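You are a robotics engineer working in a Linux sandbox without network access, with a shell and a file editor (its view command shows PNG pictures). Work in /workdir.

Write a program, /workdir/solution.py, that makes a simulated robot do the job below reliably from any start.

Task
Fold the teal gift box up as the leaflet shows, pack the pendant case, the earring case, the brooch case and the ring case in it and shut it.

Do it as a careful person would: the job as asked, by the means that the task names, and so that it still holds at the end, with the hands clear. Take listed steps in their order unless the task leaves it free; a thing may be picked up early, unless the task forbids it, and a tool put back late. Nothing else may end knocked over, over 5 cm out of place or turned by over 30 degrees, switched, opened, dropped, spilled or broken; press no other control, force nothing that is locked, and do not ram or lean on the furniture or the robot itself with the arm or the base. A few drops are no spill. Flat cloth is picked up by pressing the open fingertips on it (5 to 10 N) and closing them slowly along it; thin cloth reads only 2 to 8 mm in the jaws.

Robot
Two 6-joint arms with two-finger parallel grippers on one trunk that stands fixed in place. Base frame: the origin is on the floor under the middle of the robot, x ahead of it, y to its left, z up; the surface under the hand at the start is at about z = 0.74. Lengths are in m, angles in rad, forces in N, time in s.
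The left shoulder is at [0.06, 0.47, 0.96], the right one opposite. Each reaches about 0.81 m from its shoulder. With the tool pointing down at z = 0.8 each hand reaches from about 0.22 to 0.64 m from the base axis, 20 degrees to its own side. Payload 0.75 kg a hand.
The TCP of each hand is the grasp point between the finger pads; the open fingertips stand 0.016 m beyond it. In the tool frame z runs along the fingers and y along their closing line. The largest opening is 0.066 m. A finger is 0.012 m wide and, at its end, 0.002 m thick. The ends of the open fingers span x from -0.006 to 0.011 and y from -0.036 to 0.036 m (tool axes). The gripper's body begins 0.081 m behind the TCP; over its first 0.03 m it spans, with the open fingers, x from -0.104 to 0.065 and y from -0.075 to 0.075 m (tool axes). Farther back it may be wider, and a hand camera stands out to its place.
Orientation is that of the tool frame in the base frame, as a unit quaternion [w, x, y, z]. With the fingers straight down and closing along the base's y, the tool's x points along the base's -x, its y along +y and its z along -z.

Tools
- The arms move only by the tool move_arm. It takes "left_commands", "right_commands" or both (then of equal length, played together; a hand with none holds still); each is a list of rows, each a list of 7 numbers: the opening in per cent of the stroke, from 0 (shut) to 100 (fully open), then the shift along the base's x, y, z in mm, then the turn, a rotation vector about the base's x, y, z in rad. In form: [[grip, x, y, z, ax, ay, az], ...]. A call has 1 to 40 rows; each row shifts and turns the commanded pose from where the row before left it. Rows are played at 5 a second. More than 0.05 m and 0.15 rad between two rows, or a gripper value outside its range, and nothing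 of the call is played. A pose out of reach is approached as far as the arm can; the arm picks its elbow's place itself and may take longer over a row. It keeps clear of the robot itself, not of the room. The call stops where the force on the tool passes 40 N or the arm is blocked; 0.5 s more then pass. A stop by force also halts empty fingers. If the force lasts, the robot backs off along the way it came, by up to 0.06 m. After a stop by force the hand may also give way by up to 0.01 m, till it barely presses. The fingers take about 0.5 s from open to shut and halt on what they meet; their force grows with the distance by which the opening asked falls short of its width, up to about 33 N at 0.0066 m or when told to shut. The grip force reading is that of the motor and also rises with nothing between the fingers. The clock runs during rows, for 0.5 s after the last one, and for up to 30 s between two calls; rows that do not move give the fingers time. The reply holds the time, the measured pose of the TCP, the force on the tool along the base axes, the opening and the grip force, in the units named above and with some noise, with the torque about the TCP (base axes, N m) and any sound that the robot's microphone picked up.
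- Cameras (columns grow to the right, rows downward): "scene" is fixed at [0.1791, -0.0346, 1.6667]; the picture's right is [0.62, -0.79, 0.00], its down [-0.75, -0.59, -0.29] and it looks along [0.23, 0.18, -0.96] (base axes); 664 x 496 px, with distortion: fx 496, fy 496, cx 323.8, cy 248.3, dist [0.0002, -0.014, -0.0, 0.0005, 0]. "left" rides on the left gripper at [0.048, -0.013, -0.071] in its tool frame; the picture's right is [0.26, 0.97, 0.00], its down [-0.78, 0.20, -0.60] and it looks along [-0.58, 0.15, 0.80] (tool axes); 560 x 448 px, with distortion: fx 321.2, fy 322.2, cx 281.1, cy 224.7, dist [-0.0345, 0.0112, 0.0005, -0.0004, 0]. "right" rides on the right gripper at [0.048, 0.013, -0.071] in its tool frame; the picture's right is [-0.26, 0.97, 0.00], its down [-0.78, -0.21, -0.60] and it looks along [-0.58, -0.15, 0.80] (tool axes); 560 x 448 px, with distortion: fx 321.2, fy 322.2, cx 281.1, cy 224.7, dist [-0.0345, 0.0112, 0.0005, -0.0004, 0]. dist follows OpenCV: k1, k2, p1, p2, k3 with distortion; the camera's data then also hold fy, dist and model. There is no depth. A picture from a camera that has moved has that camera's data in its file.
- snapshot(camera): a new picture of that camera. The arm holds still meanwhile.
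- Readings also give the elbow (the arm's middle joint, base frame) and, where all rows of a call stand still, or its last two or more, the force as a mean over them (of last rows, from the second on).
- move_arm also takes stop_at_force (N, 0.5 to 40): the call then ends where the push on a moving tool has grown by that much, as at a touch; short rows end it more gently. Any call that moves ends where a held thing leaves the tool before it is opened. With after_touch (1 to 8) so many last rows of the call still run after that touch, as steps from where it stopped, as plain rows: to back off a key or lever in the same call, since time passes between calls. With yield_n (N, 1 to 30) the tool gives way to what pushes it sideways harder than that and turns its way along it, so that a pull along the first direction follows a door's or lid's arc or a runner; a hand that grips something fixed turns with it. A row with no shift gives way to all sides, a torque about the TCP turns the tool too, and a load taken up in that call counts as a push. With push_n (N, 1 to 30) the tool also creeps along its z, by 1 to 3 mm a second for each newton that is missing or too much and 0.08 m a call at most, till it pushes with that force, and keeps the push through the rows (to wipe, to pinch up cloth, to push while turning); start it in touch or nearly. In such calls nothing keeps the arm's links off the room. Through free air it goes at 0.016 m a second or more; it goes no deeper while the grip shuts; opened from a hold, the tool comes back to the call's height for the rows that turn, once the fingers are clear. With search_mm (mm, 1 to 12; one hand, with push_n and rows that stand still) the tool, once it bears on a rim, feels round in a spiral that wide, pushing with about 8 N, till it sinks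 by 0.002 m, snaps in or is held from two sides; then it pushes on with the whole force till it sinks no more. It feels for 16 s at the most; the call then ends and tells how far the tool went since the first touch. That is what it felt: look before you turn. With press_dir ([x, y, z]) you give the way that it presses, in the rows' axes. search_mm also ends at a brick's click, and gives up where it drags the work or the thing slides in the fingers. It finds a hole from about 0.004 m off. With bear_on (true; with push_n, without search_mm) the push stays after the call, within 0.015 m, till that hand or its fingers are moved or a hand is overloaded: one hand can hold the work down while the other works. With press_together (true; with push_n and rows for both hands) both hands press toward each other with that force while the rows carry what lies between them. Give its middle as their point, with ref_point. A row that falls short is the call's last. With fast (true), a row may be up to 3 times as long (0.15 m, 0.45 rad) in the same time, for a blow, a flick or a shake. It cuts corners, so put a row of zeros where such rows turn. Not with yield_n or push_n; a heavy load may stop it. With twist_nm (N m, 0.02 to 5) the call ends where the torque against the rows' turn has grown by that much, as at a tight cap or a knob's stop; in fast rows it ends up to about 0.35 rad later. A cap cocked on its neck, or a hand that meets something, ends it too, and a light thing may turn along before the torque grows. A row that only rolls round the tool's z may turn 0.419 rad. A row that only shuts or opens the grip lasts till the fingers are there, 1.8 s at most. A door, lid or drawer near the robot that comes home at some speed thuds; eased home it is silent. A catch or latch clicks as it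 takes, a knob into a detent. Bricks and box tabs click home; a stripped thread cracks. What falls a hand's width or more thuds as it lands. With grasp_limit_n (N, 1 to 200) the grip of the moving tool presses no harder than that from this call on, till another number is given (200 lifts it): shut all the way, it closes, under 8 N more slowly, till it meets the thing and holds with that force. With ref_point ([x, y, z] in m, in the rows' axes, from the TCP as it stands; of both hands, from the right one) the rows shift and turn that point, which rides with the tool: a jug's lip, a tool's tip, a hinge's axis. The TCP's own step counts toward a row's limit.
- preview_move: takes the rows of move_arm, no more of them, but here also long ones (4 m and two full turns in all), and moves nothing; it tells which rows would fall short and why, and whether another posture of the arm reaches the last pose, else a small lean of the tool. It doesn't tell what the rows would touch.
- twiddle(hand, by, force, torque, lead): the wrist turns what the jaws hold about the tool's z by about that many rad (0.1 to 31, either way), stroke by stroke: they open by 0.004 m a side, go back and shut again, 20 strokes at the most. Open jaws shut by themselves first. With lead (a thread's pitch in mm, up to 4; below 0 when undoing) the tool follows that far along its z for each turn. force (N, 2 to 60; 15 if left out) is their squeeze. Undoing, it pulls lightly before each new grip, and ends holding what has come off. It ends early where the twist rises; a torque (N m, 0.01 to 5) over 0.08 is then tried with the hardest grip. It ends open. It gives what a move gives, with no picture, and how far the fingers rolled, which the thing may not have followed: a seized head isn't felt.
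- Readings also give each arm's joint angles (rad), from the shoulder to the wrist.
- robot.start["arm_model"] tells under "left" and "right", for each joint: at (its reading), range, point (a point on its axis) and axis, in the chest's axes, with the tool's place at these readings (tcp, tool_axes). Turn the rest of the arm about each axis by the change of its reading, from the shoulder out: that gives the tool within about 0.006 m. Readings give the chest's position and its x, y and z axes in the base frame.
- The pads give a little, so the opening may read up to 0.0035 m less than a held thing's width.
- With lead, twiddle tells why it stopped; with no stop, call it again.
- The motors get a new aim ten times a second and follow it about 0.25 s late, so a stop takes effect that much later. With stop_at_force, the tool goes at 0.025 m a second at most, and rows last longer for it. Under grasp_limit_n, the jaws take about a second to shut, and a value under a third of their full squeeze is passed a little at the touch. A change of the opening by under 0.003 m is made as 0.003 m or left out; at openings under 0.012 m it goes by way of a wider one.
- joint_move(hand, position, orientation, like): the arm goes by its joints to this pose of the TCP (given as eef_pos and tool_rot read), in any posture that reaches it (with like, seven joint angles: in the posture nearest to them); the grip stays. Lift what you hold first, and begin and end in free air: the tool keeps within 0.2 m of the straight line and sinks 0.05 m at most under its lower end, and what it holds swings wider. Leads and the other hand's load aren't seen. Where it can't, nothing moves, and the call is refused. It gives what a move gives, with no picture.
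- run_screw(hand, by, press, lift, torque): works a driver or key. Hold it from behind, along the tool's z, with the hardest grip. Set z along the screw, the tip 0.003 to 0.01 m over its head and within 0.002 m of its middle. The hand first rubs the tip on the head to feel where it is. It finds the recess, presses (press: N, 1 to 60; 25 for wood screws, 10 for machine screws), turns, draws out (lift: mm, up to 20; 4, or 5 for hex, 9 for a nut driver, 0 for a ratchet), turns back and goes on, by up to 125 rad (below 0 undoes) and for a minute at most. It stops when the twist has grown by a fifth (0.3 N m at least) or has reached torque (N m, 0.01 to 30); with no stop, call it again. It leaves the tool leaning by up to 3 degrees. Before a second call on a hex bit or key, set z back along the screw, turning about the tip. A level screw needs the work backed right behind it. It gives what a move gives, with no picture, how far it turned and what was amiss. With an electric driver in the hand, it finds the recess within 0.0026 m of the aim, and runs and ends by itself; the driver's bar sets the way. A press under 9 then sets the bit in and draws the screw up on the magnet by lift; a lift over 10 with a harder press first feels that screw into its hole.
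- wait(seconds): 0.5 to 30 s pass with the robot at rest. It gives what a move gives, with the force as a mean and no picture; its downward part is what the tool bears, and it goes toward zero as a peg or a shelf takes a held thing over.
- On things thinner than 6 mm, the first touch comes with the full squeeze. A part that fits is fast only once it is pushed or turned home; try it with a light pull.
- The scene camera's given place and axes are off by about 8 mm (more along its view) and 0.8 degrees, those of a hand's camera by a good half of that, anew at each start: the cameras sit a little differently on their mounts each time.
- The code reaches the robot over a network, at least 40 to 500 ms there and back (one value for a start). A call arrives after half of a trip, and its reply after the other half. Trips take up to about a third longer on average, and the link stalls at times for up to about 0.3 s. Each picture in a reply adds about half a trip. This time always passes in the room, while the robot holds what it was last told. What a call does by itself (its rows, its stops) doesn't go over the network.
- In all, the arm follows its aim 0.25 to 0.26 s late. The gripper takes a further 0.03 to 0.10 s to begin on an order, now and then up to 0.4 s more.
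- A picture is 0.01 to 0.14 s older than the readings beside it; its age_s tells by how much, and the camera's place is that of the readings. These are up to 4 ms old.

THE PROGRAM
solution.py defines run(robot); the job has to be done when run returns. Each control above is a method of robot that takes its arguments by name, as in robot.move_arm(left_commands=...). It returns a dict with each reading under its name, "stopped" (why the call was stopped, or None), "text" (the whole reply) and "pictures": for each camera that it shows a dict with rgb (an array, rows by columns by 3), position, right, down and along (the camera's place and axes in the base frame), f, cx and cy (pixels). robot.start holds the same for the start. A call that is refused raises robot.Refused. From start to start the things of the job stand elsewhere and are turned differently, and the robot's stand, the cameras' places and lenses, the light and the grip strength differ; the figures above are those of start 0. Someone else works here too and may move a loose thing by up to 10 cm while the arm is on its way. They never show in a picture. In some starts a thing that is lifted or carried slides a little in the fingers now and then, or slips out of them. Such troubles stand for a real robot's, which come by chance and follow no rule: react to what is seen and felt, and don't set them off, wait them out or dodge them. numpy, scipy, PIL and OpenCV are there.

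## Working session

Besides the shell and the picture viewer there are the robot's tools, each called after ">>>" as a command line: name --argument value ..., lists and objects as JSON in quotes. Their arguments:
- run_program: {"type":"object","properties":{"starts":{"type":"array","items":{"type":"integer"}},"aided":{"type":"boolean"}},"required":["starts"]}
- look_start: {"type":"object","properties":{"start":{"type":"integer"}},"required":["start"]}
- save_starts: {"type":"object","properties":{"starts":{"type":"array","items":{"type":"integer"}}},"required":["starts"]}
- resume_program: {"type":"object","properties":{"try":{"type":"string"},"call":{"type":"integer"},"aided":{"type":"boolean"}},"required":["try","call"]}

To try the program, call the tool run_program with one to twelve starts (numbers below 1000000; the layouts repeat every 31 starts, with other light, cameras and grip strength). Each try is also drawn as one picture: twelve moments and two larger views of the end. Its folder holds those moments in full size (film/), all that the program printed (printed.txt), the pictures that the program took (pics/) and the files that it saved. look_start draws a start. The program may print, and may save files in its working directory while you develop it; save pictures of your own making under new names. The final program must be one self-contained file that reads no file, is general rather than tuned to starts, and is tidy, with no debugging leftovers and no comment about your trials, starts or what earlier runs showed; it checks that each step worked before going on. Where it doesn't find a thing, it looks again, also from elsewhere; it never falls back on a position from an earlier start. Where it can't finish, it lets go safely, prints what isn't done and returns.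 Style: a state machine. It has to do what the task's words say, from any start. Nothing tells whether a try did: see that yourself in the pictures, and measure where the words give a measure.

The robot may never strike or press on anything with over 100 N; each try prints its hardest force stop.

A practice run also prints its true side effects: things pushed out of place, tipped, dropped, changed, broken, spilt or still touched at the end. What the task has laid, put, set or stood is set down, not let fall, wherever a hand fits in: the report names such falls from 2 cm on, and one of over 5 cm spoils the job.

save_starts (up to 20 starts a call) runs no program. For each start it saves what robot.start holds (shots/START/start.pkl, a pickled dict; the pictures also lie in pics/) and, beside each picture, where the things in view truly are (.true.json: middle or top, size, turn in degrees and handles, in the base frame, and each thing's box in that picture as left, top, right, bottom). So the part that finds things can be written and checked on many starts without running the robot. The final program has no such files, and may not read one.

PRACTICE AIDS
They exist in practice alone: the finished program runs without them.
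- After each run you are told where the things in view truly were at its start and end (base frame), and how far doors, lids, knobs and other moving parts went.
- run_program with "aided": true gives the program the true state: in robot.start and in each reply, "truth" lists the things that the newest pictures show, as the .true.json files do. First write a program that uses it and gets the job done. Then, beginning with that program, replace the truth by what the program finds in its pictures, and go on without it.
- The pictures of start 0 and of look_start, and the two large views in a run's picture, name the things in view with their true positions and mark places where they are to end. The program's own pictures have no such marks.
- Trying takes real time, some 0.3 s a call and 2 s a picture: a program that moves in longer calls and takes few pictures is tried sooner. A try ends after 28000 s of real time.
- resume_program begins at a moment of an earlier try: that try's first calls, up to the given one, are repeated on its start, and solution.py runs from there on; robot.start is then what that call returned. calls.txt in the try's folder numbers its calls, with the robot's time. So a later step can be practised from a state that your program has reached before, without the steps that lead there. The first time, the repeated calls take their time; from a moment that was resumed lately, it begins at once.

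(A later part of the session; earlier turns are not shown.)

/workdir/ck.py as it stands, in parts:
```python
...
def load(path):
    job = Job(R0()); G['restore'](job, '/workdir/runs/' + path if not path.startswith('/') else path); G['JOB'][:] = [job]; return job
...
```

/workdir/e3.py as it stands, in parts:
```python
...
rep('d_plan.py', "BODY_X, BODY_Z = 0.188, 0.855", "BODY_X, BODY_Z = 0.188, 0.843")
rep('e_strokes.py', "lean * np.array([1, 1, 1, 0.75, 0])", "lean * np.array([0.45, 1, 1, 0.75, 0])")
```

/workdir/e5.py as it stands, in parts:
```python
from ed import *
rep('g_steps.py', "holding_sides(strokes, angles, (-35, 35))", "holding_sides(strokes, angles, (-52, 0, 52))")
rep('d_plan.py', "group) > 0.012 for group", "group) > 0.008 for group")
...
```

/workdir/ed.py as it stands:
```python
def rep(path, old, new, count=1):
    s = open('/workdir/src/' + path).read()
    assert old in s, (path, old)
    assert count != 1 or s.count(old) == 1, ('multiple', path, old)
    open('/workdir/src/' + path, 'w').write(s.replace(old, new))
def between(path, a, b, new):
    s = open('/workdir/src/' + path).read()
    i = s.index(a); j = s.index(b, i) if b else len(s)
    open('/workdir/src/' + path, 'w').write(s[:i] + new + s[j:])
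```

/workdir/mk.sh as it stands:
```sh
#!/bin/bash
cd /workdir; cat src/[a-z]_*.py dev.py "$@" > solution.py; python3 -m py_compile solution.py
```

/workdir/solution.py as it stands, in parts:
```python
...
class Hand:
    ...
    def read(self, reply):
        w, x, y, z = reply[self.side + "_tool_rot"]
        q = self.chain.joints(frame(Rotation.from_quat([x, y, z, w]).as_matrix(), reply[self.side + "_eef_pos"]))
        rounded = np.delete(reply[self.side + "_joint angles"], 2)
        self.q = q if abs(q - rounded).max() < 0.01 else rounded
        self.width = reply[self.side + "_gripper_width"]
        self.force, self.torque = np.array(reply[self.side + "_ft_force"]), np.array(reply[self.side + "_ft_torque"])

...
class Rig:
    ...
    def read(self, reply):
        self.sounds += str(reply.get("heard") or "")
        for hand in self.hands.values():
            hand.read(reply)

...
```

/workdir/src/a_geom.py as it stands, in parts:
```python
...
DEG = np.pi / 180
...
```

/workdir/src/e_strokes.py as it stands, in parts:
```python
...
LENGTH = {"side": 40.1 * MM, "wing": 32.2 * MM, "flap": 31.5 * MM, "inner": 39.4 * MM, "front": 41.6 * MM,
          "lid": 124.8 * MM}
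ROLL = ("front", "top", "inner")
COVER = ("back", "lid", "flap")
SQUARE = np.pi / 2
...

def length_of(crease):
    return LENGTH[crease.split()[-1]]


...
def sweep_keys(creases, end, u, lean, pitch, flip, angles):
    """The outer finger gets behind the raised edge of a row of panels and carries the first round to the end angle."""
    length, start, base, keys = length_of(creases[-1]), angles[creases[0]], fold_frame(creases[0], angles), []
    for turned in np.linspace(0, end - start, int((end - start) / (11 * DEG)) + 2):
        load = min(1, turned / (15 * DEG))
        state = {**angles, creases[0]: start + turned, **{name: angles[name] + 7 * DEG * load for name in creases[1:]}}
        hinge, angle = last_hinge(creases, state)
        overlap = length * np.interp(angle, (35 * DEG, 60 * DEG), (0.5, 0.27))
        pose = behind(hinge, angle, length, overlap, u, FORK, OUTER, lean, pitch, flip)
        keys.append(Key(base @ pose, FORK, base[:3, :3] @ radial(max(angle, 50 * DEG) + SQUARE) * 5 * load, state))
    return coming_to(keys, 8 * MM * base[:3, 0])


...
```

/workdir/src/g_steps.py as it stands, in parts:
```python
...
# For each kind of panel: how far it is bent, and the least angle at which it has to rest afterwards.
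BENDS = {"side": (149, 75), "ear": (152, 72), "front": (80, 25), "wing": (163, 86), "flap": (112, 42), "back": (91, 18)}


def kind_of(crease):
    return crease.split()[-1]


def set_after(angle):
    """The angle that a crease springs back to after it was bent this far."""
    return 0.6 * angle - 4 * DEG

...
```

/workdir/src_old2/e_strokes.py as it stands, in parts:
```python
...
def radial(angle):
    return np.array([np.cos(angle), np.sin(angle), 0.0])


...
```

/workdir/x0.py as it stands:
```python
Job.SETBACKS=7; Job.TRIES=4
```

```bash
cd /workdir && n=$(grep -m1 "PLAN.*flap up" runs/077_start13/log.txt | awk '{print $1}'); W=200 ./L $((n-22)) $((n+22)) 077_start13 | grep -v "look s" | cut -c1-150 | tail -14; n=$(grep -m1 "PLAN.*flap up" runs/077_start24/log.txt | awk '{print $1}'); W=200 ./L $n $((n+60)) 077_start24 | grep -v "look s" | cut -c1-150 | head -24; uptime; top -bn1 | head -12 | tail -6
```

```text
668 look l ok 90/100 0.99 B 301 110 y-102.2 Rw 101 ['Rw 102(14,0)'] | y-102 t0 Rw 100 
668 PLAN 9s fold the flap up right 0.22 [1.955, -0.015, 0.559, 0.0, -1.0] [([30, 116, 19], [0.0, 0.0, 4.712])] 9 [ 390.7 229.7 -182.2]
670 PLAN 9s fold the flap up right 0.22 [1.955, -0.015, 0.559, 0.0, -1.0] [([30, 116, 19], [0.0, 0.0, 4.712])] 9 [ 390.8 229.8 -182.2]
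672 look l ok 61/68 0.99 B 301 110 y-102.2 | y-102 t0 flap 22? 
673 f [20] l [-86 2 24] miss [0.6 1.8 1.9] F [0 1 2] w 29.9 | y-102 t0 flap 22?
674 grip 15 l [-86 0 21] miss [ 0.2 0.5 -0.3] F [0 1 4] w 2.0 | y-102 t0 flap 22?
676 grip 200 l [-151 149 24] miss [0.2 1.2 1.4] F [ 1 5 -3] w 30.1 | y179 t0 flap 22?
679 look l ok 49/49 1.00 B 391 229 y-181.7 | y179 t0 flap 22? 
679 PLAN 1s fold the flap up right 0.38 [1.955, -0.015, 0.559, 0.0, -1.0] [([30, 116, 19], [0.0, 0.0, 4.712])] 
681 look l ok 86/136 0.99 B 390 229 y-181.7 | y179 t0 flap 22 
684 f [20] l [ 28 120 3] miss [-2.1 -0.3 0.2] F [-1 -1 18] w 0.0 | y179 t0 flap 22
686 look r ok 44/48 0.99 B 392 231 y-181.8 | y179 t0 flap 22 
687 f [21] r [-14 251 17] miss [ 0.9 0.8 -1. ] F [3 4 2] w 30.1 | y179 t0 flap 22
END 970 {'fold the left side up': 2, 'fold the right side up': 3, 'fold the front up': 2, 'fold the inner wall down': 3, 'raise the back wall': 2, 'pa
579 look r ok 116/118 0.99 B 296 96 y-97.6 Rw 99 ['Rw 102(9,2)'] | y-97 t0 Rw 100 OFF [('Rs', 89, '55'), ('RF', 90, '129'), ('top', 84, '91')]
579 PLAN 9s fold the flap up right 0.22 [1.955, 0.015, 0.559, 0.0, -1.0] [([-30, 116, 19], [0.0, 0.0, 4.712])] 9 [ 311. 216.1 -167.6]
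581 PLAN 9s fold the flap up right 0.22 [1.955, 0.015, 0.559, 0.0, -1.0] [([-30, 116, 19], [0.0, 0.0, 4.712])] 9 [ 311.4 230.4 -167.4]
583 look l ok 69/77 0.98 B 297 93 y-97.3 | y-97 t0 flap 21? OFF [('Rs', 89, '55'), ('RF', 90, '129'), ('top', 84, '91'), ('in', 96, '88')]
584 f [20] l [-86 0 22] miss [ 0.1 -0.3 0.5] F [1 1 2] w 30.0 | y-97 t0 flap 21?
585 grip 15 l [-86 -1 21] miss [ 0.1 -0.5 -0.3] F [1 1 4] w 2.2 | y-97 t0 flap 21?
587 grip 200 l [-166 77 24] miss [ 1.2 -1.2 1.7] F [-1 0 0] w 30.2 | y-167 t0 flap 21?
590 look l FAIL 25/47 0.99 B 311 230 y-167.4 | y-167 t0 flap 21? OFF [('Rs', 89, '55'), ('RF', 90, '129'), ('top', 84, '91'), ('in', 96, '88')]
593 look r ok 136/207 0.99 B 308 231 y-168.0 | y-167 t0 flap 21? OFF [('Rs', 89, '55'), ('RF', 90, '129'), ('top', 84, '91'), ('in', 96, '88')]
593 PLAN 1s fold the flap up right 0.38 [1.955, 0.015, 0.559, 0.0, -1.0] [([-30, 116, 19], [0.0, 0.0, 4.712])] 
596 look l FAIL 66/119 0.99 B 308 231 y-168.0 | y-167 t0 flap 21 OFF [('Rs', 89, '55'), ('in', 96, '88')]
600 f [20] l [-29 116 4] miss [ 0.9 -3.5 0.7] F [ 1 -5 19] w 0.0 | y-167 t0 flap 21
602 look r ok 39/40 1.00 B 312 231 y-167.9 | y-167 t0 flap 21 OFF [('Rs', 89, '55')]
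603 f [20] r [ 19 252 17] miss [ 3.9 1.4 -0.7] F [3 3 2] w 30.0 | y-167 t0 flap 21
607 h [112] r [ 15 223 21] miss [ -0.2 12.6 -10.5] F [ 7 16 2] w 32.2 | y-167 t0 flap 60
609 h [51] r [ 17 231 21] miss [ 1.7 0.5 -0.7] F [-1 -1 1] w 30.4 | y-168 t0 flap 49
614 look r ok 179/274 0.98 B 310 230 y-168.1 flap 36 ['flap 36(14,32)'] | y-168 t0 flap 34 OFF [('top', 84, '91'), ('in', 96, '88')]
614 PLAN 1s fold the flap up right 0.35 [1.955, 0.015, 0.384, 0.0, -1.0] [([-4, 117, 18], [0.384, 3.665, 0.0])] 
616 look l ok 59/77 0.99 B 310 230 y-167.4 | y-168 t0 flap 34 OFF [('Rs', 89, '55'), ('in', 96, '88')]
619 f [36] l [ 3 124 6] miss [-0.9 1.4 0.8] F [ 0 -1 16] w 0.0 | y-168 t0 flap 34
621 look r ok 40/40 0.99 B 312 230 y-168.0 | y-168 t0 flap 34 OFF [('Rs', 89, '55')]
622 f [36] r [ 16 244 14] miss [ 0.6 0.1 -1.2] F [3 3 2] w 30.0 | y-168 t0 flap 34
625 h [112] r [ 15 218 25] miss [ 0.1 9. -3.5] F [ 8 12 3] w 31.2 | y-167 t0 flap 85
627 h [57] r [ 16 231 23] miss [ 1.2 1. -0.5] F [-4 -4 -2] w 30.1 | y-167 t0 flap 55
 00:46:14 up 12:15,  0 users,  load average: 2.05, 1.68, 1.04
  PID USER      PR  NI    VIRT    RES    SHR S  %CPU  %MEM     TIME+ COMMAND
13943 agent     20   0  541728 238324  48340 R  98.0   5.8   7:28.00 python3.13
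13949 agent     20   0  592096 289284  48632 R  98.0   7.1   7:27.13 python3.13
    1 root      10 -10   68984  15436   9984 S   0.0   0.4   2:04.43 process_a+
    2 root      20   0       0      0      0 S   0.0   0.0   0:00.01 kthreadd
    3 root      20   0       0      0      0 S   0.0   0.0   0:00.00 pool_work+
```

```bash
cd /workdir && W=200 ./L 687 702 077_start13 | cut -c1-150; for d in 070_start35 070_start36 077_start17; do n=$(grep "PLAN.*flap up" runs/$d/log.txt | tail -1 | awk '{print $1}'); W=200 ./L $n $((n+16)) $d | grep -v "look\|END" | cut -c1-150; done; python3 - <<'E'
import pickle
for s,n in (('077_start13',691),('077_start24',607)):
    calls={c[0]:c for c in pickle.load(open('/workdir/runs/%s/calls.pkl'%s,'rb'))}
    for k in (n-1,n,n+1,n+2):
        r=calls[k][3]; print(s,k,calls[k][1],r['left_ft_force'],r['right_ft_force'],r['left_eef_pos'],r['right_eef_pos'], r['right_elbow'], r['left_elbow'])
E
```

```text
687 f [21] r [-14 251 17] miss [ 0.9 0.8 -1. ] F [3 4 2] w 30.1 | y179 t0 flap 22
691 h [112] r [-20 219 25] miss [-4.8 9.3 -6.4] F [ 3 14 2] w 31.1 | y-180 t0 flap 77
693 h [51] r [-12 231 22] miss [ 2.9 0.9 -0.3] F [ 0 -2 2] w 30.1 | y-180 t0 flap 48
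698 look r ok 241/303 0.96 B 388 232 y-180.3 flap 47 ['flap 48(17,14)'] | y-180 t0 flap 46 OFF [('top', 84, '78')]
698 PLAN 4s raise the back wall left 0.17 [0.17, 0.262, 0.5, 1.0] [([58, -56, 59], [0.785, -0.785, 3.142])] 8 [ 372.5 142.1 -100.3]
700 look s ok 310/384 0.95 B 388 232 y-180.3 | y-180 t0 bk -0? OFF [('top', 84, '78')]
700 PLAN 3s raise the back wall left 0.17 [0.17, 0.262, 0.5, 1.0] [([58, -56, 59], [0.785, -0.785, 3.142])] 8 [ 372.7 142.1 -100.3]
702 look l ok 59/75 0.99 B 389 231 y-180.3 | y-180 t0 bk -0 OFF [('top', 84, '78')]
END 970 {'fold the left side up': 2, 'fold the right side up': 3, 'fold the front up': 2, 'fold the inner wall down': 3, 'raise the back wall': 2, 'pa
447 PLAN 2s fold the flap up right 0.31 [1.955, 0.015, 0.559, 0.0, -1.0] [([-30, 116, 19], [0.0, 0.0, 4.712])] 
452 f [9] l [-30 118 3] miss [-0.2 -1.9 -0.2] F [-2 1 13] w 0.0 | y172 t0 flap 19
455 f [11] r [ 14 256 18] miss [-0.8 0.8 -1.4] F [2 7 1] w 30.1 | y172 t0 flap 19
459 h [112] r [ 19 213 27] miss [ 3.8 3.4 -5.9] F [ 4 15 2] w 30.7 | y170 t0 flap 104
461 h [51] r [ 15 230 25] miss [-0.1 0.5 0.7] F [ 0 -3 2] w 30.1 | y170 t0 flap 60
453 PLAN 2s fold the flap up right 0.33 [1.955, 0.015, 0.559, 0.0, 1.0] [([-30, 116, 19], [0.0, 0.0, 4.712])] 
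458 f [22] l [-30 121 3] miss [ 0.4 0.6 -0. ] F [ 0 0 18] w 0.0 | y-173 t0 flap 20
461 f [22] r [ 15 251 16] miss [ 0.3 2.1 -0.7] F [5 6 2] w 29.9 | y-173 t0 flap 20
465 h [112] r [ 13 213 25] miss [-1.9 3.3 -5. ] F [ 6 14 3] w 30.9 | y-173 t0 flap 104
467 h [52] r [ 13 231 21] miss [-1.8 1.6 -0.6] F [ 0 -1 1] w 29.9 | y-173 t0 flap 61
663 PLAN 1s fold the flap up right 0.31 [1.955, 0.0, 0.384, 0.0, 1.0] [([-4, 117, 18], [0.384, 3.665, 0.0])] 
668 f [20] l [ 5 122 5] miss [ 0.7 -0.1 0.5] F [ 1 -2 17] w 0.0 | y-177 t0 flap 20
671 f [20] r [ 3 252 15] miss [ 2.8 1.4 -0.4] F [3 5 2] w 30.0 | y-177 t0 flap 20
675 h [112] r [ 0 214 26] miss [-0.4 4.7 -3. ] F [ 4 13 2] w 30.8 | y-177 t0 flap 105
677 h [50] r [ 0 233 16] miss [ 0.4 1.2 -3.5] F [0 0 0] w 30.0 | y-177 t0 flap 62
077_start13 690 move_arm [0.8, 1.2, 17.5] [0.4, 0.6, 2.4] [0.358, 0.1224, 0.7569] [0.405, -0.0269, 0.7738] [0.2389, -0.295, 1.1359] [0.212, 0.2871, 1.152]
077_start13 691 move_arm [0.9, 2.4, 18.1] [-3.0, -14.4, 1.6] [0.3585, 0.1242, 0.7567] [0.4115, 0.0036, 0.78] [0.2401, -0.282, 1.12] [0.2131, 0.288, 1.1519]
077_start13 692 wait [0.8, 4.5, 19.2] [-1.3, -11.1, 1.8] [0.3585, 0.1242, 0.7567] [0.411, 0.005, 0.7807] [0.24, -0.2808, 1.1201] [0.2131, 0.288, 1.1519]
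077_start13 693 move_arm [1.0, 1.0, 20.0] [0.5, 1.6, 1.6] [0.3585, 0.1241, 0.7567] [0.4039, -0.008, 0.7769] [0.238, -0.2869, 1.1291] [0.2131, 0.288, 1.1519]
077_start24 606 move_arm [-3.3, 6.1, 22.8] [1.4, 2.4, -3.6] [0.3587, 0.1303, 0.759] [0.3443, -0.0262, 0.7625] [0.2241, -0.2849, 1.1401] [0.2141, 0.295, 1.1582]
077_start24 607 move_arm [-4.8, 8.4, 19.6] [-3.6, -17.6, 1.5] [0.3587, 0.1304, 0.7592] [0.3385, 0.0033, 0.7663] [0.2179, -0.27, 1.13] [0.214, 0.294, 1.1581]
077_start24 608 wait [-4.4, 10.1, 21.8] [-2.4, -15.6, 0.3] [0.3588, 0.1304, 0.7591] [0.3383, 0.0042, 0.7661] [0.2181, -0.2699, 1.1289] [0.2139, 0.2942, 1.157]
077_start24 609 move_arm [-0.9, 2.4, 18.0] [0.3, 1.0, 1.3] [0.3588, 0.1303, 0.759] [0.3377, -0.0049, 0.7662] [0.2189, -0.2759, 1.1349] [0.2139, 0.2938, 1.1582]
```

```bash
cd /workdir && python3 - <<'E'
from ed import *
rep('e_strokes.py','''base[:3, :3] @ radial(max(angle, 50 * DEG) + SQUARE) * 5 * load, state))''','''base[:3, :3] @ radial(max(angle, 50 * DEG) + SQUARE) * force * load, state))''')
rep('e_strokes.py','''    for turned in np.linspace(0, end - start,''','''    force = SWEEP_FORCE[kind_of(creases[0])]
    for turned in np.linspace(0, end - start,''')
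rep('e_strokes.py','''ROLL = (''','''SWEEP_FORCE = {"side": 6.5, "wing": 7.0, "flap": 11.0, "front": 5.0}      # what a crease takes at the finger, in N
ROLL = (''')
rep('e_strokes.py','''def length_of(crease):
    return LENGTH[crease.split()[-1]]
''','''def kind_of(crease):
    return crease.split()[-1]


def length_of(crease):
    return LENGTH[kind_of(crease)]
''')
rep('g_steps.py','''def kind_of(crease):
    return crease.split()[-1]


''','')
rep('g_steps.py','"flap": (112, 42)','"flap": (112, 52)')
E
./mk.sh x0.py; sleep 560; cat po0.txt po1.txt | sort -n | tr '\n' ';'
```

```text
0 h12 min -2 53s ;1 h10 min 9 75s ;2 h7 min 13 53s ;3 h11 min -1 66s ;4 h8 min -1 38s ;5 h10 min -26 81s ;6 h9 min 11 66s ;7 h9 min 17 50s ;8 h10 min 7 78s ;9 h6 min 6 47s ;10 h10 min 12 79s ;11 h9 min 13 95s ;12 h9 min 11 86s ;13 h11 min 16 76s ;14 h9 min 10 72s ;15 h7 min 10 52s ;16 h9 min 12 45s ;17 h10 min 14 63s ;18 h10 min -5 85s ;19 h8 min -5 59s ;20 h10 min 14 57s ;21 h7 min 9 71s ;22 h12 min -14 80s ;23 h7 min 8 71s ;24 h8 min 5 59s ;25 h8 min 11 47s ;26 h9 min 11 64s ;27 h10 min 8 66s ;28 h12 min 2 66s ;29 h8 min -26 74s ;30 h12 min -4 48s ;
```

```bash
cd /workdir && export OMP_NUM_THREADS=1 OPENBLAS_NUM_THREADS=1; (V=1 python3 po.py 5 22 > a.txt 2>&1 &  V=1 python3 po.py 29 19 > b.txt 2>&1; wait); cat a.txt b.txt
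```

```text
5 h11 min 5 94s >(37,27,-70) Ls<18 >(37,18,-100) Rs|26 LF<12 LB<26 >(37,21,-40) RB<34 >(34,21,0) RF<35 fr|26 crimp<16 >(40,14,-80) roll|6 >(36,18,-50) >(28,20,-100) Lw<23 Rw|15 >(33,30,-180) flap|35 >(37,20,-90) bk<29 >(37,18,-80) >(36,17,-40) shutlid<36
22 h12 min -14 83s >(34,20,3) Rs<26 >(39,17,-67) Ls<26 LB<37 >(37,21,-37) RF<-14 RB<34 >(40,23,-17) LF<18 >(37,20,3) fr|26 >(37,24,-27) crimp<40 >(40,17,-77) roll|2 >(37,20,-47) >(31,32,-177) Lw<25 flap|35 >(33,29,-147) Rw|27 >(37,21,-87) bk<29 >(36,18,-37) shutlid<36
29 h8 min 8 92s Ls<26 Rs|20 LB<37 >(36,19,-36) RB<37 >(45,10,-86) LF<36 RF|26 fr|26 crimp<23 roll|8 >(39,16,-46) >(30,12,-106) Lw<30 Rw|33 >(34,21,-166) flap|38 >(39,12,-96) bk<31 >(33,6,-56) >(40,12,-6) shutlid<39
19 h8 min -5 67s Ls<21 Rs|9 >(35,20,-49) LB<34 RB<36 >(37,23,-9) LF<-5 RF<29 fr|15 crimp<26 >(40,17,-79) roll|0 >(37,20,-49) >(31,34,-179) Lw<22 flap|32 >(32,32,-149) Rw|19 >(37,22,-79) bk<28 >(35,19,-39) shutlid<35
```

```bash
cd /workdir; ls; cat x0.py; wc -l src/*.py solution.py; ./mk.sh x0.py; python3 -c "import ast;ast.parse(open('solution.py').read())"
```

```text
L
LG
LL
PO
__pycache__
a.txt
an_fric.py
b.txt
calib_arm.py
calib_shape.py
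ck.py
dev.py
dev0.py
dev1.py
dry.py
e1.py
e10.py
e11.py
e12.py
e13.py
e14.py
e15.py
e16.py
e17.py
e18.py
e19.py
e2.py
e20.py
e21.py
e22.py
e3.py
e4.py
e5.py
e6.py
e7.py
e8.py
e9.py
ed.py
ex.py
kin.py
lay.py
lib.py
m.jpg
m0.jpg
mk.sh
mont.py
pics
po.py
po0.txt
po0_old.txt
po1.txt
po1_old.txt
po_all.txt
pp.py
runs
shots
solution.py
src
src_old1
src_old2
start0
sw.py
t.py
t1.py
t10.py
t11.py
t12.py
t13.py
t14.py
t15.py
t16.py
t17.py
t18.py
t2.py
t3.py
t30.py
t31.py
t32.py
t33.py
t34.py
t35.py
t36.py
t37.py
t38.py
t39.py
t4.py
t40.py
t41.py
t42.py
t43.py
t5.py
t50.py
t51.py
t52.py
t53.py
t54.py
t6.py
t7.py
t8.py
t9.py
tr.py
tv.py
v
x0.py
x1.py
x2.py
x3.py
Job.SETBACKS=7; Job.TRIES=4
   349 src/a_geom.py
   454 src/b_vision.py
   293 src/c_motion.py
   330 src/d_plan.py
   258 src/e_strokes.py
   262 src/f_acts.py
   434 src/g_steps.py
   155 src/h_job.py
  2661 solution.py
  5196 total
```

>>> run_program --starts '[10,11,16,18,19,20,21,22,23,25,27,29]' --aided true

```text
start 10: the program ran to its end; ended at 909 s after 432 calls; force stops 0; side effects: none; picture: runs/080_start10/film.png
truly, at the start (base frame, m): teal gift box middle [0.371, 0.162, 0.741], turned -86.0 degrees; pendant case middle [0.456, -0.157, 0.752], turned -21.0 degrees; teal gift box inside top [0.373, 0.162, 0.743], turned -86.0 degrees; earring case middle [0.53, -0.192, 0.752], turned -31.0 degrees; brooch case middle [0.49, -0.085, 0.752], turned -28.0 degrees; ring case middle [0.564, -0.119, 0.752], turned -17.0 degrees; teal gift box right side middle [0.378, 0.056, 0.741], turned to 0.0 degrees (shut 90.0, open 0.0); teal gift box front wall middle [0.285, 0.156, 0.741], turned to -0.0 degrees (shut 90.0, open 0.0); teal gift box right front ear middle [0.291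, 0.05, 0.741], turned to 0.0 degrees (shut 90.0, open 0.0); teal gift box wall top middle [0.261, 0.155, 0.741], turned to -0.0 degrees (shut 90.0, open 0.0); teal gift box inner wall middle [0.238, 0.153, 0.741], turned to -0.0 degrees (shut 90.0, open 0.0); teal gift box back wall middle [0.458, 0.168, 0.741], turned to -0.0 degrees (shut 90.0, open 0.0); teal gift box right back ear middle [0.464, 0.062, 0.741], turned to 0.0 degrees (shut 90.0, open 0.0); teal gift box left side middle [0.364, 0.269, 0.741], turned to 0.0 degrees (shut 90.0, open 0.0); teal gift box left front ear middle [0.276, 0.263, 0.741], turned to 0.0 degrees (shut 90.0, open 0.0); teal gift box left back ear middle [0.45, 0.274, 0.741], turned to 0.0 degrees (shut 90.0, open 0.0)
truly, at the end (base frame, m): teal gift box middle [0.406, 0.092, 0.741], turned -49.0 degrees; pendant case middle [0.456, -0.157, 0.752], turned -21.0 degrees; teal gift box inside top [0.407, 0.093, 0.743], turned -49.0 degrees; earring case middle [0.53, -0.192, 0.752], turned -31.0 degrees; brooch case middle [0.49, -0.085, 0.752], turned -28.0 degrees; ring case middle [0.564, -0.119, 0.752], turned -17.0 degrees; polishing cloth middle [0.508, -0.397, 0.756], its own corners [[0.424, -0.363, 0.741], [0.404, -0.445, 0.742], [0.574, -0.395, 0.741], [0.545, -0.272, 0.741]], 32% lying open; folded work t-shirt middle [0.472, 0.591, 0.769], turned -89.0 degrees; teal gift box left lid wing middle [0.471, 0.277, 0.742], turned to 0.1 degrees (shut 90.0, open 0.0); folded work t-shirt middle [0.478, 0.583, 0.749], turned -91.0 degrees; teal gift box left back ear middle [0.411, 0.185, 0.764], turned to 86.5 degrees (shut 90.0, open 0.0); teal gift box left side middle [0.347, 0.159, 0.761], turned to 82.2 degrees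 (shut 90.0, open 0.0); teal gift box lid middle [0.532, 0.203, 0.742], turned to -0.0 degrees (shut 90.0, open 0.0); teal gift box left front ear middle [0.315, 0.098, 0.765], turned to 87.2 degrees (shut 90.0, open 0.0); teal gift box back wall middle [0.471, 0.149, 0.741], turned to 0.0 degrees (shut 90.0, open 0.0); teal gift box lid flap middle [0.59, 0.253, 0.742], turned to 0.0 degrees (shut 90.0, open 0.0)
truly, parts that move: teal gift box right side turns from 90 (shut) to 0 (open) degrees: 0 at the start, 0 to 143.3 on the way, 82.8 at the end; teal gift box front wall turns from 90 (shut) to 0 (open) degrees: -0 at the start, -0.5 to 80 on the way, 33.9 at the end; teal gift box right front ear turns from 90 (shut) to 0 (open) degrees: 0 at the start, -20.3 to 147.9 on the way, 85.2 at the end; teal gift box wall top turns from 90 (shut) to 0 (open) degrees: -0 at the start, -0.3 to 31.3 on the way, 10.5 at the end; teal gift box inner wall turns from 90 (shut) to 0 (open) degrees: -0 at the start, -1.3 to 14.6 on the way, 1.2 at the end; teal gift box back wall turns from 90 (shut) to 0 (open) degrees: -0 at the start, -0.2 to 0.4 on the way, 0 at the end; teal gift box right back ear turns from 90 (shut) to 0 (open) degrees: 0 at the start, -20.2 to 149.6 on the way, 86.3 at the end; teal gift box left side turns from 90 (shut) to 0 (open) degrees: 0 at the start, 0 to 142.1 on the way, 82.2 at the end
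Not done: folding the box, packing the pendant case, packing the earring case, packing the brooch case, packing the ring case, shutting the lid (it did not work to fold the inner wall down).

start 11: the program ran to its end; ended at 1606 s after 741 calls; force stops 3, the hardest at 42 N; side effects: none; picture: runs/080_start11/film.png
truly, at the start (base frame, m): teal gift box middle [0.374, 0.157, 0.741], turned -64.0 degrees; pendant case middle [0.552, -0.129, 0.752], turned 177.0 degrees; teal gift box inside top [0.375, 0.157, 0.743], turned -64.0 degrees; earring case middle [0.471, -0.118, 0.752], turned 167.0 degrees; brooch case middle [0.542, -0.208, 0.752], turned 170.0 degrees; ring case middle [0.46, -0.198, 0.752], turned -179.0 degrees; teal gift box front wall middle [0.296, 0.118, 0.741], turned to -0.0 degrees (shut 90.0, open 0.0); teal gift box wall top middle [0.275, 0.108, 0.741], turned to -0.0 degrees (shut 90.0, open 0.0); teal gift box inner wall middle [0.254, 0.097, 0.741], turned to -0.0 degrees (shut 90.0, open 0.0); teal gift box right front ear middle [0.342, 0.022, 0.741], turned to -0.0 degrees (shut 90.0, open 0.0); teal gift box right side middle [0.421, 0.061, 0.741], turned to 0.0 degrees (shut 90.0, open 0.0); teal gift box left front ear middle [0.248, 0.213, 0.741], turned to -0.0 degrees (shut 90.0, open 0.0); teal gift box left side middle [0.327, 0.252, 0.741], turned to 0.0 degrees (shut 90.0, open 0.0); teal gift box back wall middle [0.452, 0.195, 0.741], turned to -0.0 degrees (shut 90.0, open 0.0); order tray middle [0.507, -0.163, 0.744], turned 173.0 degrees; teal gift box right back ear middle [0.498, 0.099, 0.741], turned to 0.0 degrees (shut 90.0, open 0.0)
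truly, at the end (base frame, m): teal gift box middle [0.301, 0.072, 0.741], turned 2.0 degrees; teal gift box inside top [0.301, 0.074, 0.743], turned 2.0 degrees; polishing cloth middle [0.508, -0.397, 0.756], its own corners [[0.424, -0.363, 0.741], [0.404, -0.445, 0.742], [0.574, -0.395, 0.741], [0.545, -0.272, 0.741]], 32% lying open; folded work t-shirt middle [0.472, 0.591, 0.769], turned -89.0 degrees; folded work t-shirt middle [0.478, 0.583, 0.749], turned -91.0 degrees; teal gift box back wall middle [0.298, 0.14, 0.762], turned to 87.0 degrees (shut 90.0, open 0.0); teal gift box left back ear middle [0.234, 0.133, 0.761], turned to 89.3 degrees (shut 90.0, open 0.0); order tray middle [0.507, -0.163, 0.744], turned 173.0 degrees; teal gift box lid middle [0.3, 0.079, 0.78], turned to 94.5 degrees (shut 90.0, open 0.0); teal gift box right lid wing middle [0.38, 0.08, 0.765], turned to 97.7 degrees (shut 90.0, open 0.0); teal gift box right side middle [0.387, 0.076, 0.762], turned to 89.6 degrees (shut 90.0, open 0.0); teal gift box left lid wing middle [0.221, 0.074, 0.765], turned to 100.4 degrees (shut 90.0, open 0.0); teal gift box left side middle [0.214, 0.068, 0.762], turned to 89.6 degrees (shut 90.0, open 0.0); teal gift box lid flap middle [0.303, 0.017, 0.762], turned to 84.9 degrees (shut 90.0, open 0.0); teal gift box wall top middle [0.303, 0.009, 0.782], turned to 82.7 degrees (shut 90.0, open 0.0); teal gift box inner wall middle [0.303, 0.012, 0.763], turned to 96.2 degrees (shut 90.0, open 0.0)
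truly, parts that move: teal gift box front wall turns from 90 (shut) to 0 (open) degrees: -0 at the start, -0.8 to 90.7 on the way, 89.3 at the end; teal gift box wall top turns from 90 (shut) to 0 (open) degrees: -0 at the start, -0.4 to 83 on the way, 82.7 at the end; teal gift box inner wall turns from 90 (shut) to 0 (open) degrees: -0 at the start, -1.3 to 122.6 on the way, 96.2 at the end; teal gift box right front ear turns from 90 (shut) to 0 (open) degrees: -0 at the start, -15.7 to 148.3 on the way, 89.5 at the end; teal gift box right side turns from 90 (shut) to 0 (open) degrees: 0 at the start, 0 to 141.6 on the way, 89.6 at the end; teal gift box left front ear turns from 90 (shut) to 0 (open) degrees: -0 at the start, -4.1 to 150.2 on the way, 89.5 at the end; teal gift box left side turns from 90 (shut) to 0 (open) degrees: 0 at the start, 0 to 144.3 on the way, 89.6 at the end; teal gift box back wall turns from 90 (shut) to 0 (open) degrees: -0 at the start, -0.4 to 90.8 on the way, 87 at the end
The box is folded, packed and shut.

start 16: the program ran to its end; ended at 1957 s after 847 calls; force stops 2, the hardest at 57 N; side effects: none; picture: runs/080_start16/film.png
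truly, at the start (base frame, m): teal gift box middle [0.366, 0.123, 0.741], turned -77.0 degrees; pendant case middle [0.332, -0.084, 0.752], turned -79.0 degrees; teal gift box inside top [0.367, 0.123, 0.743], turned -77.0 degrees; earring case middle [0.342, -0.165, 0.752], turned -89.0 degrees; brooch case middle [0.412, -0.074, 0.752], turned -86.0 degrees; ring case middle [0.421, -0.155, 0.752], turned -75.0 degrees; order tray middle [0.377, -0.119, 0.744], turned -83.0 degrees; teal gift box front wall middle [0.281, 0.104, 0.741], turned to -0.0 degrees (shut 90.0, open 0.0); teal gift box right side middle [0.389, 0.019, 0.741], turned to 0.0 degrees (shut 90.0, open 0.0); teal gift box wall top middle [0.258, 0.099, 0.741], turned to -0.0 degrees (shut 90.0, open 0.0); teal gift box right front ear middle [0.303, 0.0, 0.741], turned to -0.0 degrees (shut 90.0, open 0.0); teal gift box inner wall middle [0.236, 0.093, 0.741], turned to 0.0 degrees (shut 90.0, open 0.0); teal gift box back wall middle [0.45, 0.142, 0.741], turned to -0.0 degrees (shut 90.0, open 0.0); polishing cloth middle [0.458, -0.397, 0.756], its own corners [[0.374, -0.363, 0.741], [0.354, -0.445, 0.742], [0.524, -0.395, 0.741], [0.495, -0.272, 0.741]], 32% lying open; teal gift box right back ear middle [0.473, 0.038, 0.741], turned to 0.0 degrees (shut 90.0, open 0.0); teal gift box left side middle [0.342, 0.227, 0.741], turned to 0.0 degrees (shut 90.0, open 0.0)
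truly, at the end (base frame, m): teal gift box inside top [0.322, 0.074, 0.743], turned -1.0 degrees; polishing cloth middle [0.458, -0.397, 0.756], its own corners [[0.374, -0.363, 0.741], [0.354, -0.445, 0.742], [0.524, -0.395, 0.741], [0.495, -0.272, 0.741]], 32% lying open; folded work t-shirt middle [0.423, 0.593, 0.769], turned -88.0 degrees; folded work t-shirt middle [0.429, 0.587, 0.749], turned -91.0 degrees; teal gift box back wall middle [0.323, 0.14, 0.762], turned to 87.0 degrees (shut 90.0, open 0.0); teal gift box left back ear middle [0.26, 0.137, 0.761], turned to 89.3 degrees (shut 90.0, open 0.0); order tray middle [0.38, -0.12, 0.744], turned -84.0 degrees; teal gift box lid middle [0.322, 0.079, 0.779], turned to 94.8 degrees (shut 90.0, open 0.0); teal gift box left lid wing middle [0.242, 0.079, 0.765], turned to 96.5 degrees (shut 90.0, open 0.0); teal gift box right lid wing middle [0.401, 0.076, 0.765], turned to 100.4 degrees (shut 90.0, open 0.0); teal gift box left side middle [0.235, 0.074, 0.762], turned to 89.6 degrees (shut 90.0, open 0.0); teal gift box right side middle [0.408, 0.07, 0.762], turned to 89.6 degrees (shut 90.0, open 0.0); teal gift box lid flap middle [0.321, 0.017, 0.762], turned to 84.6 degrees (shut 90.0, open 0.0); teal gift box wall top middle [0.32, 0.009, 0.782], turned to 82.5 degrees (shut 90.0, open 0.0); teal gift box inner wall middle [0.32, 0.013, 0.763], turned to 96.4 degrees (shut 90.0, open 0.0); teal gift box left front ear middle [0.259, 0.01, 0.762], turned to 89.5 degrees (shut 90.0, open 0.0)
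truly, parts that move: teal gift box front wall turns from 90 (shut) to 0 (open) degrees: -0 at the start, -0.7 to 91.8 on the way, 89.3 at the end; teal gift box right side turns from 90 (shut) to 0 (open) degrees: 0 at the start, 0 to 144.2 on the way, 89.6 at the end; teal gift box wall top turns from 90 (shut) to 0 (open) degrees: -0 at the start, -0.5 to 82.6 on the way, 82.5 at the end; teal gift box right front ear turns from 90 (shut) to 0 (open) degrees: -0 at the start, -22.8 to 146.2 on the way, 89.5 at the end; teal gift box inner wall turns from 90 (shut) to 0 (open) degrees: 0 at the start, -1.3 to 123.5 on the way, 96.4 at the end; teal gift box back wall turns from 90 (shut) to 0 (open) degrees: -0 at the start, -1.4 to 90.8 on the way, 87 at the end; teal gift box right back ear turns from 90 (shut) to 0 (open) degrees: 0 at the start, -22.8 to 144.4 on the way, 89.3 at the end; teal gift box left side turns from 90 (shut) to 0 (open) degrees: 0 at the start, 0 to 143.1 on the way, 89.6 at the end
The box is folded, packed and shut.

start 18: the program ran to its end; ended at 977 s after 418 calls; force stops 0; side effects: none; picture: runs/080_start18/film.png
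truly, at the start (base frame, m): teal gift box middle [0.462, 0.254, 0.741], turned -84.0 degrees; pendant case middle [0.443, -0.015, 0.752], turned 166.0 degrees; teal gift box inside top [0.464, 0.254, 0.743], turned -84.0 degrees; earring case middle [0.365, 0.011, 0.752], turned 156.0 degrees; brooch case middle [0.418, -0.091, 0.752], turned 159.0 degrees; ring case middle [0.34, -0.065, 0.752], turned 170.0 degrees; teal gift box front wall middle [0.376, 0.245, 0.741], turned to -0.0 degrees (shut 90.0, open 0.0); order tray middle [0.392, -0.04, 0.744], turned 162.0 degrees; teal gift box left side middle [0.451, 0.36, 0.741], turned to 0.0 degrees (shut 90.0, open 0.0); teal gift box wall top middle [0.352, 0.243, 0.741], turned to -0.0 degrees (shut 90.0, open 0.0); teal gift box left front ear middle [0.363, 0.351, 0.741], turned to -0.0 degrees (shut 90.0, open 0.0); teal gift box inner wall middle [0.33, 0.24, 0.741], turned to 0.0 degrees (shut 90.0, open 0.0); teal gift box back wall middle [0.548, 0.263, 0.741], turned to -0.0 degrees (shut 90.0, open 0.0); teal gift box left back ear middle [0.537, 0.369, 0.741], turned to 0.0 degrees (shut 90.0, open 0.0); teal gift box right side middle [0.473, 0.148, 0.741], turned to 0.0 degrees (shut 90.0, open 0.0); teal gift box right front ear middle [0.385, 0.139, 0.741], turned to -0.0 degrees (shut 90.0, open 0.0)
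truly, at the end (base frame, m): teal gift box middle [0.332, 0.241, 0.742], turned 3.0 degrees; pendant case middle [0.443, -0.015, 0.752], turned 166.0 degrees; teal gift box inside top [0.332, 0.243, 0.743], turned 3.0 degrees; earring case middle [0.365, 0.011, 0.752], turned 156.0 degrees; brooch case middle [0.418, -0.091, 0.752], turned 159.0 degrees; ring case middle [0.34, -0.065, 0.752], turned 170.0 degrees; teal gift box lid middle [0.324, 0.409, 0.742], turned to 0.1 degrees (shut 90.0, open 0.0); teal gift box lid flap middle [0.321, 0.486, 0.742], turned to -0.0 degrees (shut 90.0, open 0.0); teal gift box back wall middle [0.328, 0.328, 0.742], turned to -0.2 degrees (shut 90.0, open 0.0); teal gift box left back ear middle [0.262, 0.302, 0.765], turned to 86.4 degrees (shut 90.0, open 0.0); teal gift box right lid wing middle [0.421, 0.416, 0.742], turned to 0.4 degrees (shut 90.0, open 0.0); teal gift box right back ear middle [0.396, 0.309, 0.765], turned to 85.2 degrees (shut 90.0, open 0.0); teal gift box left side middle [0.242, 0.237, 0.762], turned to 81.5 degrees (shut 90.0, open 0.0); teal gift box right side middle [0.421, 0.245, 0.761], turned to 81.0 degrees (shut 90.0, open 0.0); polishing cloth middle [0.508, -0.297, 0.756], its own corners [[0.424, -0.263, 0.741], [0.404, -0.345, 0.742], [0.574, -0.295, 0.741], [0.545, -0.172, 0.741]], 32% lying open; teal gift box left front ear middle [0.27, 0.173, 0.765], turned to 86.6 degrees (shut 90.0, open 0.0)
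truly, parts that move: teal gift box front wall turns from 90 (shut) to 0 (open) degrees: -0 at the start, -2.5 to 82 on the way, 30.4 at the end; teal gift box left side turns from 90 (shut) to 0 (open) degrees: 0 at the start, 0 to 141.5 on the way, 81.5 at the end; teal gift box wall top turns from 90 (shut) to 0 (open) degrees: -0 at the start, -0.3 to 31.9 on the way, 8 at the end; teal gift box left front ear turns from 90 (shut) to 0 (open) degrees: -0 at the start, -11 to 150.8 on the way, 86.6 at the end; teal gift box inner wall turns from 90 (shut) to 0 (open) degrees: 0 at the start, -1.2 to 100.5 on the way, 44.8 at the end; teal gift box back wall turns from 90 (shut) to 0 (open) degrees: -0 at the start, -1.2 to 0.3 on the way, -0.2 at the end; teal gift box left back ear turns from 90 (shut) to 0 (open) degrees: 0 at the start, -11.3 to 152.5 on the way, 86.4 at the end; teal gift box right side turns from 90 (shut) to 0 (open) degrees: 0 at the start, 0 to 140.3 on the way, 81 at the end
Not done: folding the box, packing the pendant case, packing the earring case, packing the brooch case, packing the ring case, shutting the lid (no hand finds a way to fold the inner wall down).

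start 19: the program ran to its end; ended at 1701 s after 754 calls; force stops 0; side effects: none; picture: runs/080_start19/film.png
truly, at the start (base frame, m): teal gift box middle [0.336, 0.251, 0.741], turned -78.0 degrees; pendant case middle [0.365, 0.015, 0.752], turned -141.0 degrees; teal gift box inside top [0.338, 0.252, 0.743], turned -78.0 degrees; earring case middle [0.298, -0.032, 0.752], turned -151.0 degrees; brooch case middle [0.412, -0.05, 0.752], turned -148.0 degrees; ring case middle [0.345, -0.097, 0.752], turned -137.0 degrees; order tray middle [0.356, -0.04, 0.744], turned -145.0 degrees; teal gift box back wall middle [0.421, 0.27, 0.741], turned to -0.0 degrees (shut 90.0, open 0.0); teal gift box left back ear middle [0.398, 0.373, 0.741], turned to 0.0 degrees (shut 90.0, open 0.0); teal gift box right back ear middle [0.443, 0.166, 0.741], turned to 0.0 degrees (shut 90.0, open 0.0); teal gift box left side middle [0.314, 0.356, 0.741], turned to 0.0 degrees (shut 90.0, open 0.0); teal gift box right side middle [0.359, 0.147, 0.741], turned to 0.0 degrees (shut 90.0, open 0.0); teal gift box lid middle [0.501, 0.287, 0.741], turned to -0.0 degrees (shut 90.0, open 0.0); teal gift box front wall middle [0.252, 0.233, 0.741], turned to -0.0 degrees (shut 90.0, open 0.0); teal gift box left lid wing middle [0.483, 0.382, 0.741], turned to 0.0 degrees (shut 90.0, open 0.0); teal gift box right lid wing middle [0.524, 0.193, 0.741], turned to 0.0 degrees (shut 90.0, open 0.0)
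truly, at the end (base frame, m): teal gift box middle [0.354, 0.19, 0.741], turned -33.0 degrees; teal gift box inside top [0.354, 0.191, 0.743], turned -33.0 degrees; teal gift box left back ear middle [0.334, 0.278, 0.761], turned to 89.3 degrees (shut 90.0, open 0.0); polishing cloth middle [0.408, -0.297, 0.756], its own corners [[0.324, -0.263, 0.741], [0.304, -0.345, 0.742], [0.474, -0.295, 0.741], [0.445, -0.172, 0.741]], 32% lying open; teal gift box left lid wing middle [0.288, 0.238, 0.764], turned to 93.6 degrees (shut 90.0, open 0.0); teal gift box back wall middle [0.39, 0.247, 0.762], turned to 87.0 degrees (shut 90.0, open 0.0); teal gift box left side middle [0.281, 0.237, 0.762], turned to 89.6 degrees (shut 90.0, open 0.0); teal gift box lid middle [0.357, 0.196, 0.779], turned to 95.1 degrees (shut 90.0, open 0.0); folded work t-shirt middle [0.372, 0.691, 0.769], turned -89.0 degrees; folded work t-shirt middle [0.378, 0.683, 0.749], turned -91.0 degrees; teal gift box wall top middle [0.319, 0.137, 0.782], turned to 83.2 degrees (shut 90.0, open 0.0); teal gift box lid flap middle [0.324, 0.144, 0.761], turned to 84.3 degrees (shut 90.0, open 0.0); teal gift box inner wall middle [0.321, 0.14, 0.763], turned to 95.7 degrees (shut 90.0, open 0.0); teal gift box right lid wing middle [0.423, 0.151, 0.764], turned to 99.0 degrees (shut 90.0, open 0.0); teal gift box front wall middle [0.317, 0.134, 0.762], turned to 89.3 degrees (shut 90.0, open 0.0); teal gift box right side middle [0.426, 0.143, 0.762], turned to 89.6 degrees (shut 90.0, open 0.0)
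truly, parts that move: teal gift box back wall turns from 90 (shut) to 0 (open) degrees: -0 at the start, -0.9 to 90.6 on the way, 87 at the end; teal gift box left back ear turns from 90 (shut) to 0 (open) degrees: 0 at the start, -19.4 to 151.6 on the way, 89.3 at the end; teal gift box right back ear turns from 90 (shut) to 0 (open) degrees: 0 at the start, -22 to 151.1 on the way, 89.3 at the end; teal gift box left side turns from 90 (shut) to 0 (open) degrees: 0 at the start, 0 to 142.9 on the way, 89.6 at the end; teal gift box right side turns from 90 (shut) to 0 (open) degrees: 0 at the start, 0 to 143.9 on the way, 89.6 at the end; teal gift box lid turns from 90 (shut) to 0 (open) degrees: -0 at the start, -1 to 95.1 on the way, 95.1 at the end; teal gift box front wall turns from 90 (shut) to 0 (open) degrees: -0 at the start, -3.2 to 90.7 on the way, 89.3 at the end; teal gift box left lid wing turns from 90 (shut) to 0 (open) degrees: 0 at the start, 0 to 162.4 on the way, 93.6 at the end
The box is folded, packed and shut.

start 20: the program ran to its end; ended at 2071 s after 806 calls; force stops 4, the hardest at 41 N; side effects: none; picture: runs/080_start20/film.png
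truly, at the start (base frame, m): teal gift box middle [0.369, 0.141, 0.741], turned -85.0 degrees; pendant case middle [0.36, -0.165, 0.752], turned 75.0 degrees; teal gift box inside top [0.37, 0.141, 0.743], turned -85.0 degrees; earring case middle [0.387, -0.087, 0.752], turned 65.0 degrees; brooch case middle [0.285, -0.139, 0.752], turned 68.0 degrees; ring case middle [0.311, -0.062, 0.752], turned 79.0 degrees; order tray middle [0.335, -0.114, 0.744], turned 71.0 degrees; teal gift box front wall middle [0.282, 0.133, 0.741], turned to -0.0 degrees (shut 90.0, open 0.0); teal gift box wall top middle [0.259, 0.13, 0.741], turned to -0.0 degrees (shut 90.0, open 0.0); teal gift box right side middle [0.379, 0.035, 0.741], turned to 0.0 degrees (shut 90.0, open 0.0); teal gift box right front ear middle [0.291, 0.026, 0.741], turned to -0.0 degrees (shut 90.0, open 0.0); teal gift box inner wall middle [0.236, 0.128, 0.741], turned to 0.0 degrees (shut 90.0, open 0.0); teal gift box back wall middle [0.455, 0.149, 0.741], turned to -0.0 degrees (shut 90.0, open 0.0); teal gift box left side middle [0.359, 0.247, 0.741], turned to 0.0 degrees (shut 90.0, open 0.0); teal gift box left front ear middle [0.271, 0.238, 0.741], turned to -0.0 degrees (shut 90.0, open 0.0); teal gift box right back ear middle [0.464, 0.043, 0.741], turned to 0.0 degrees (shut 90.0, open 0.0)
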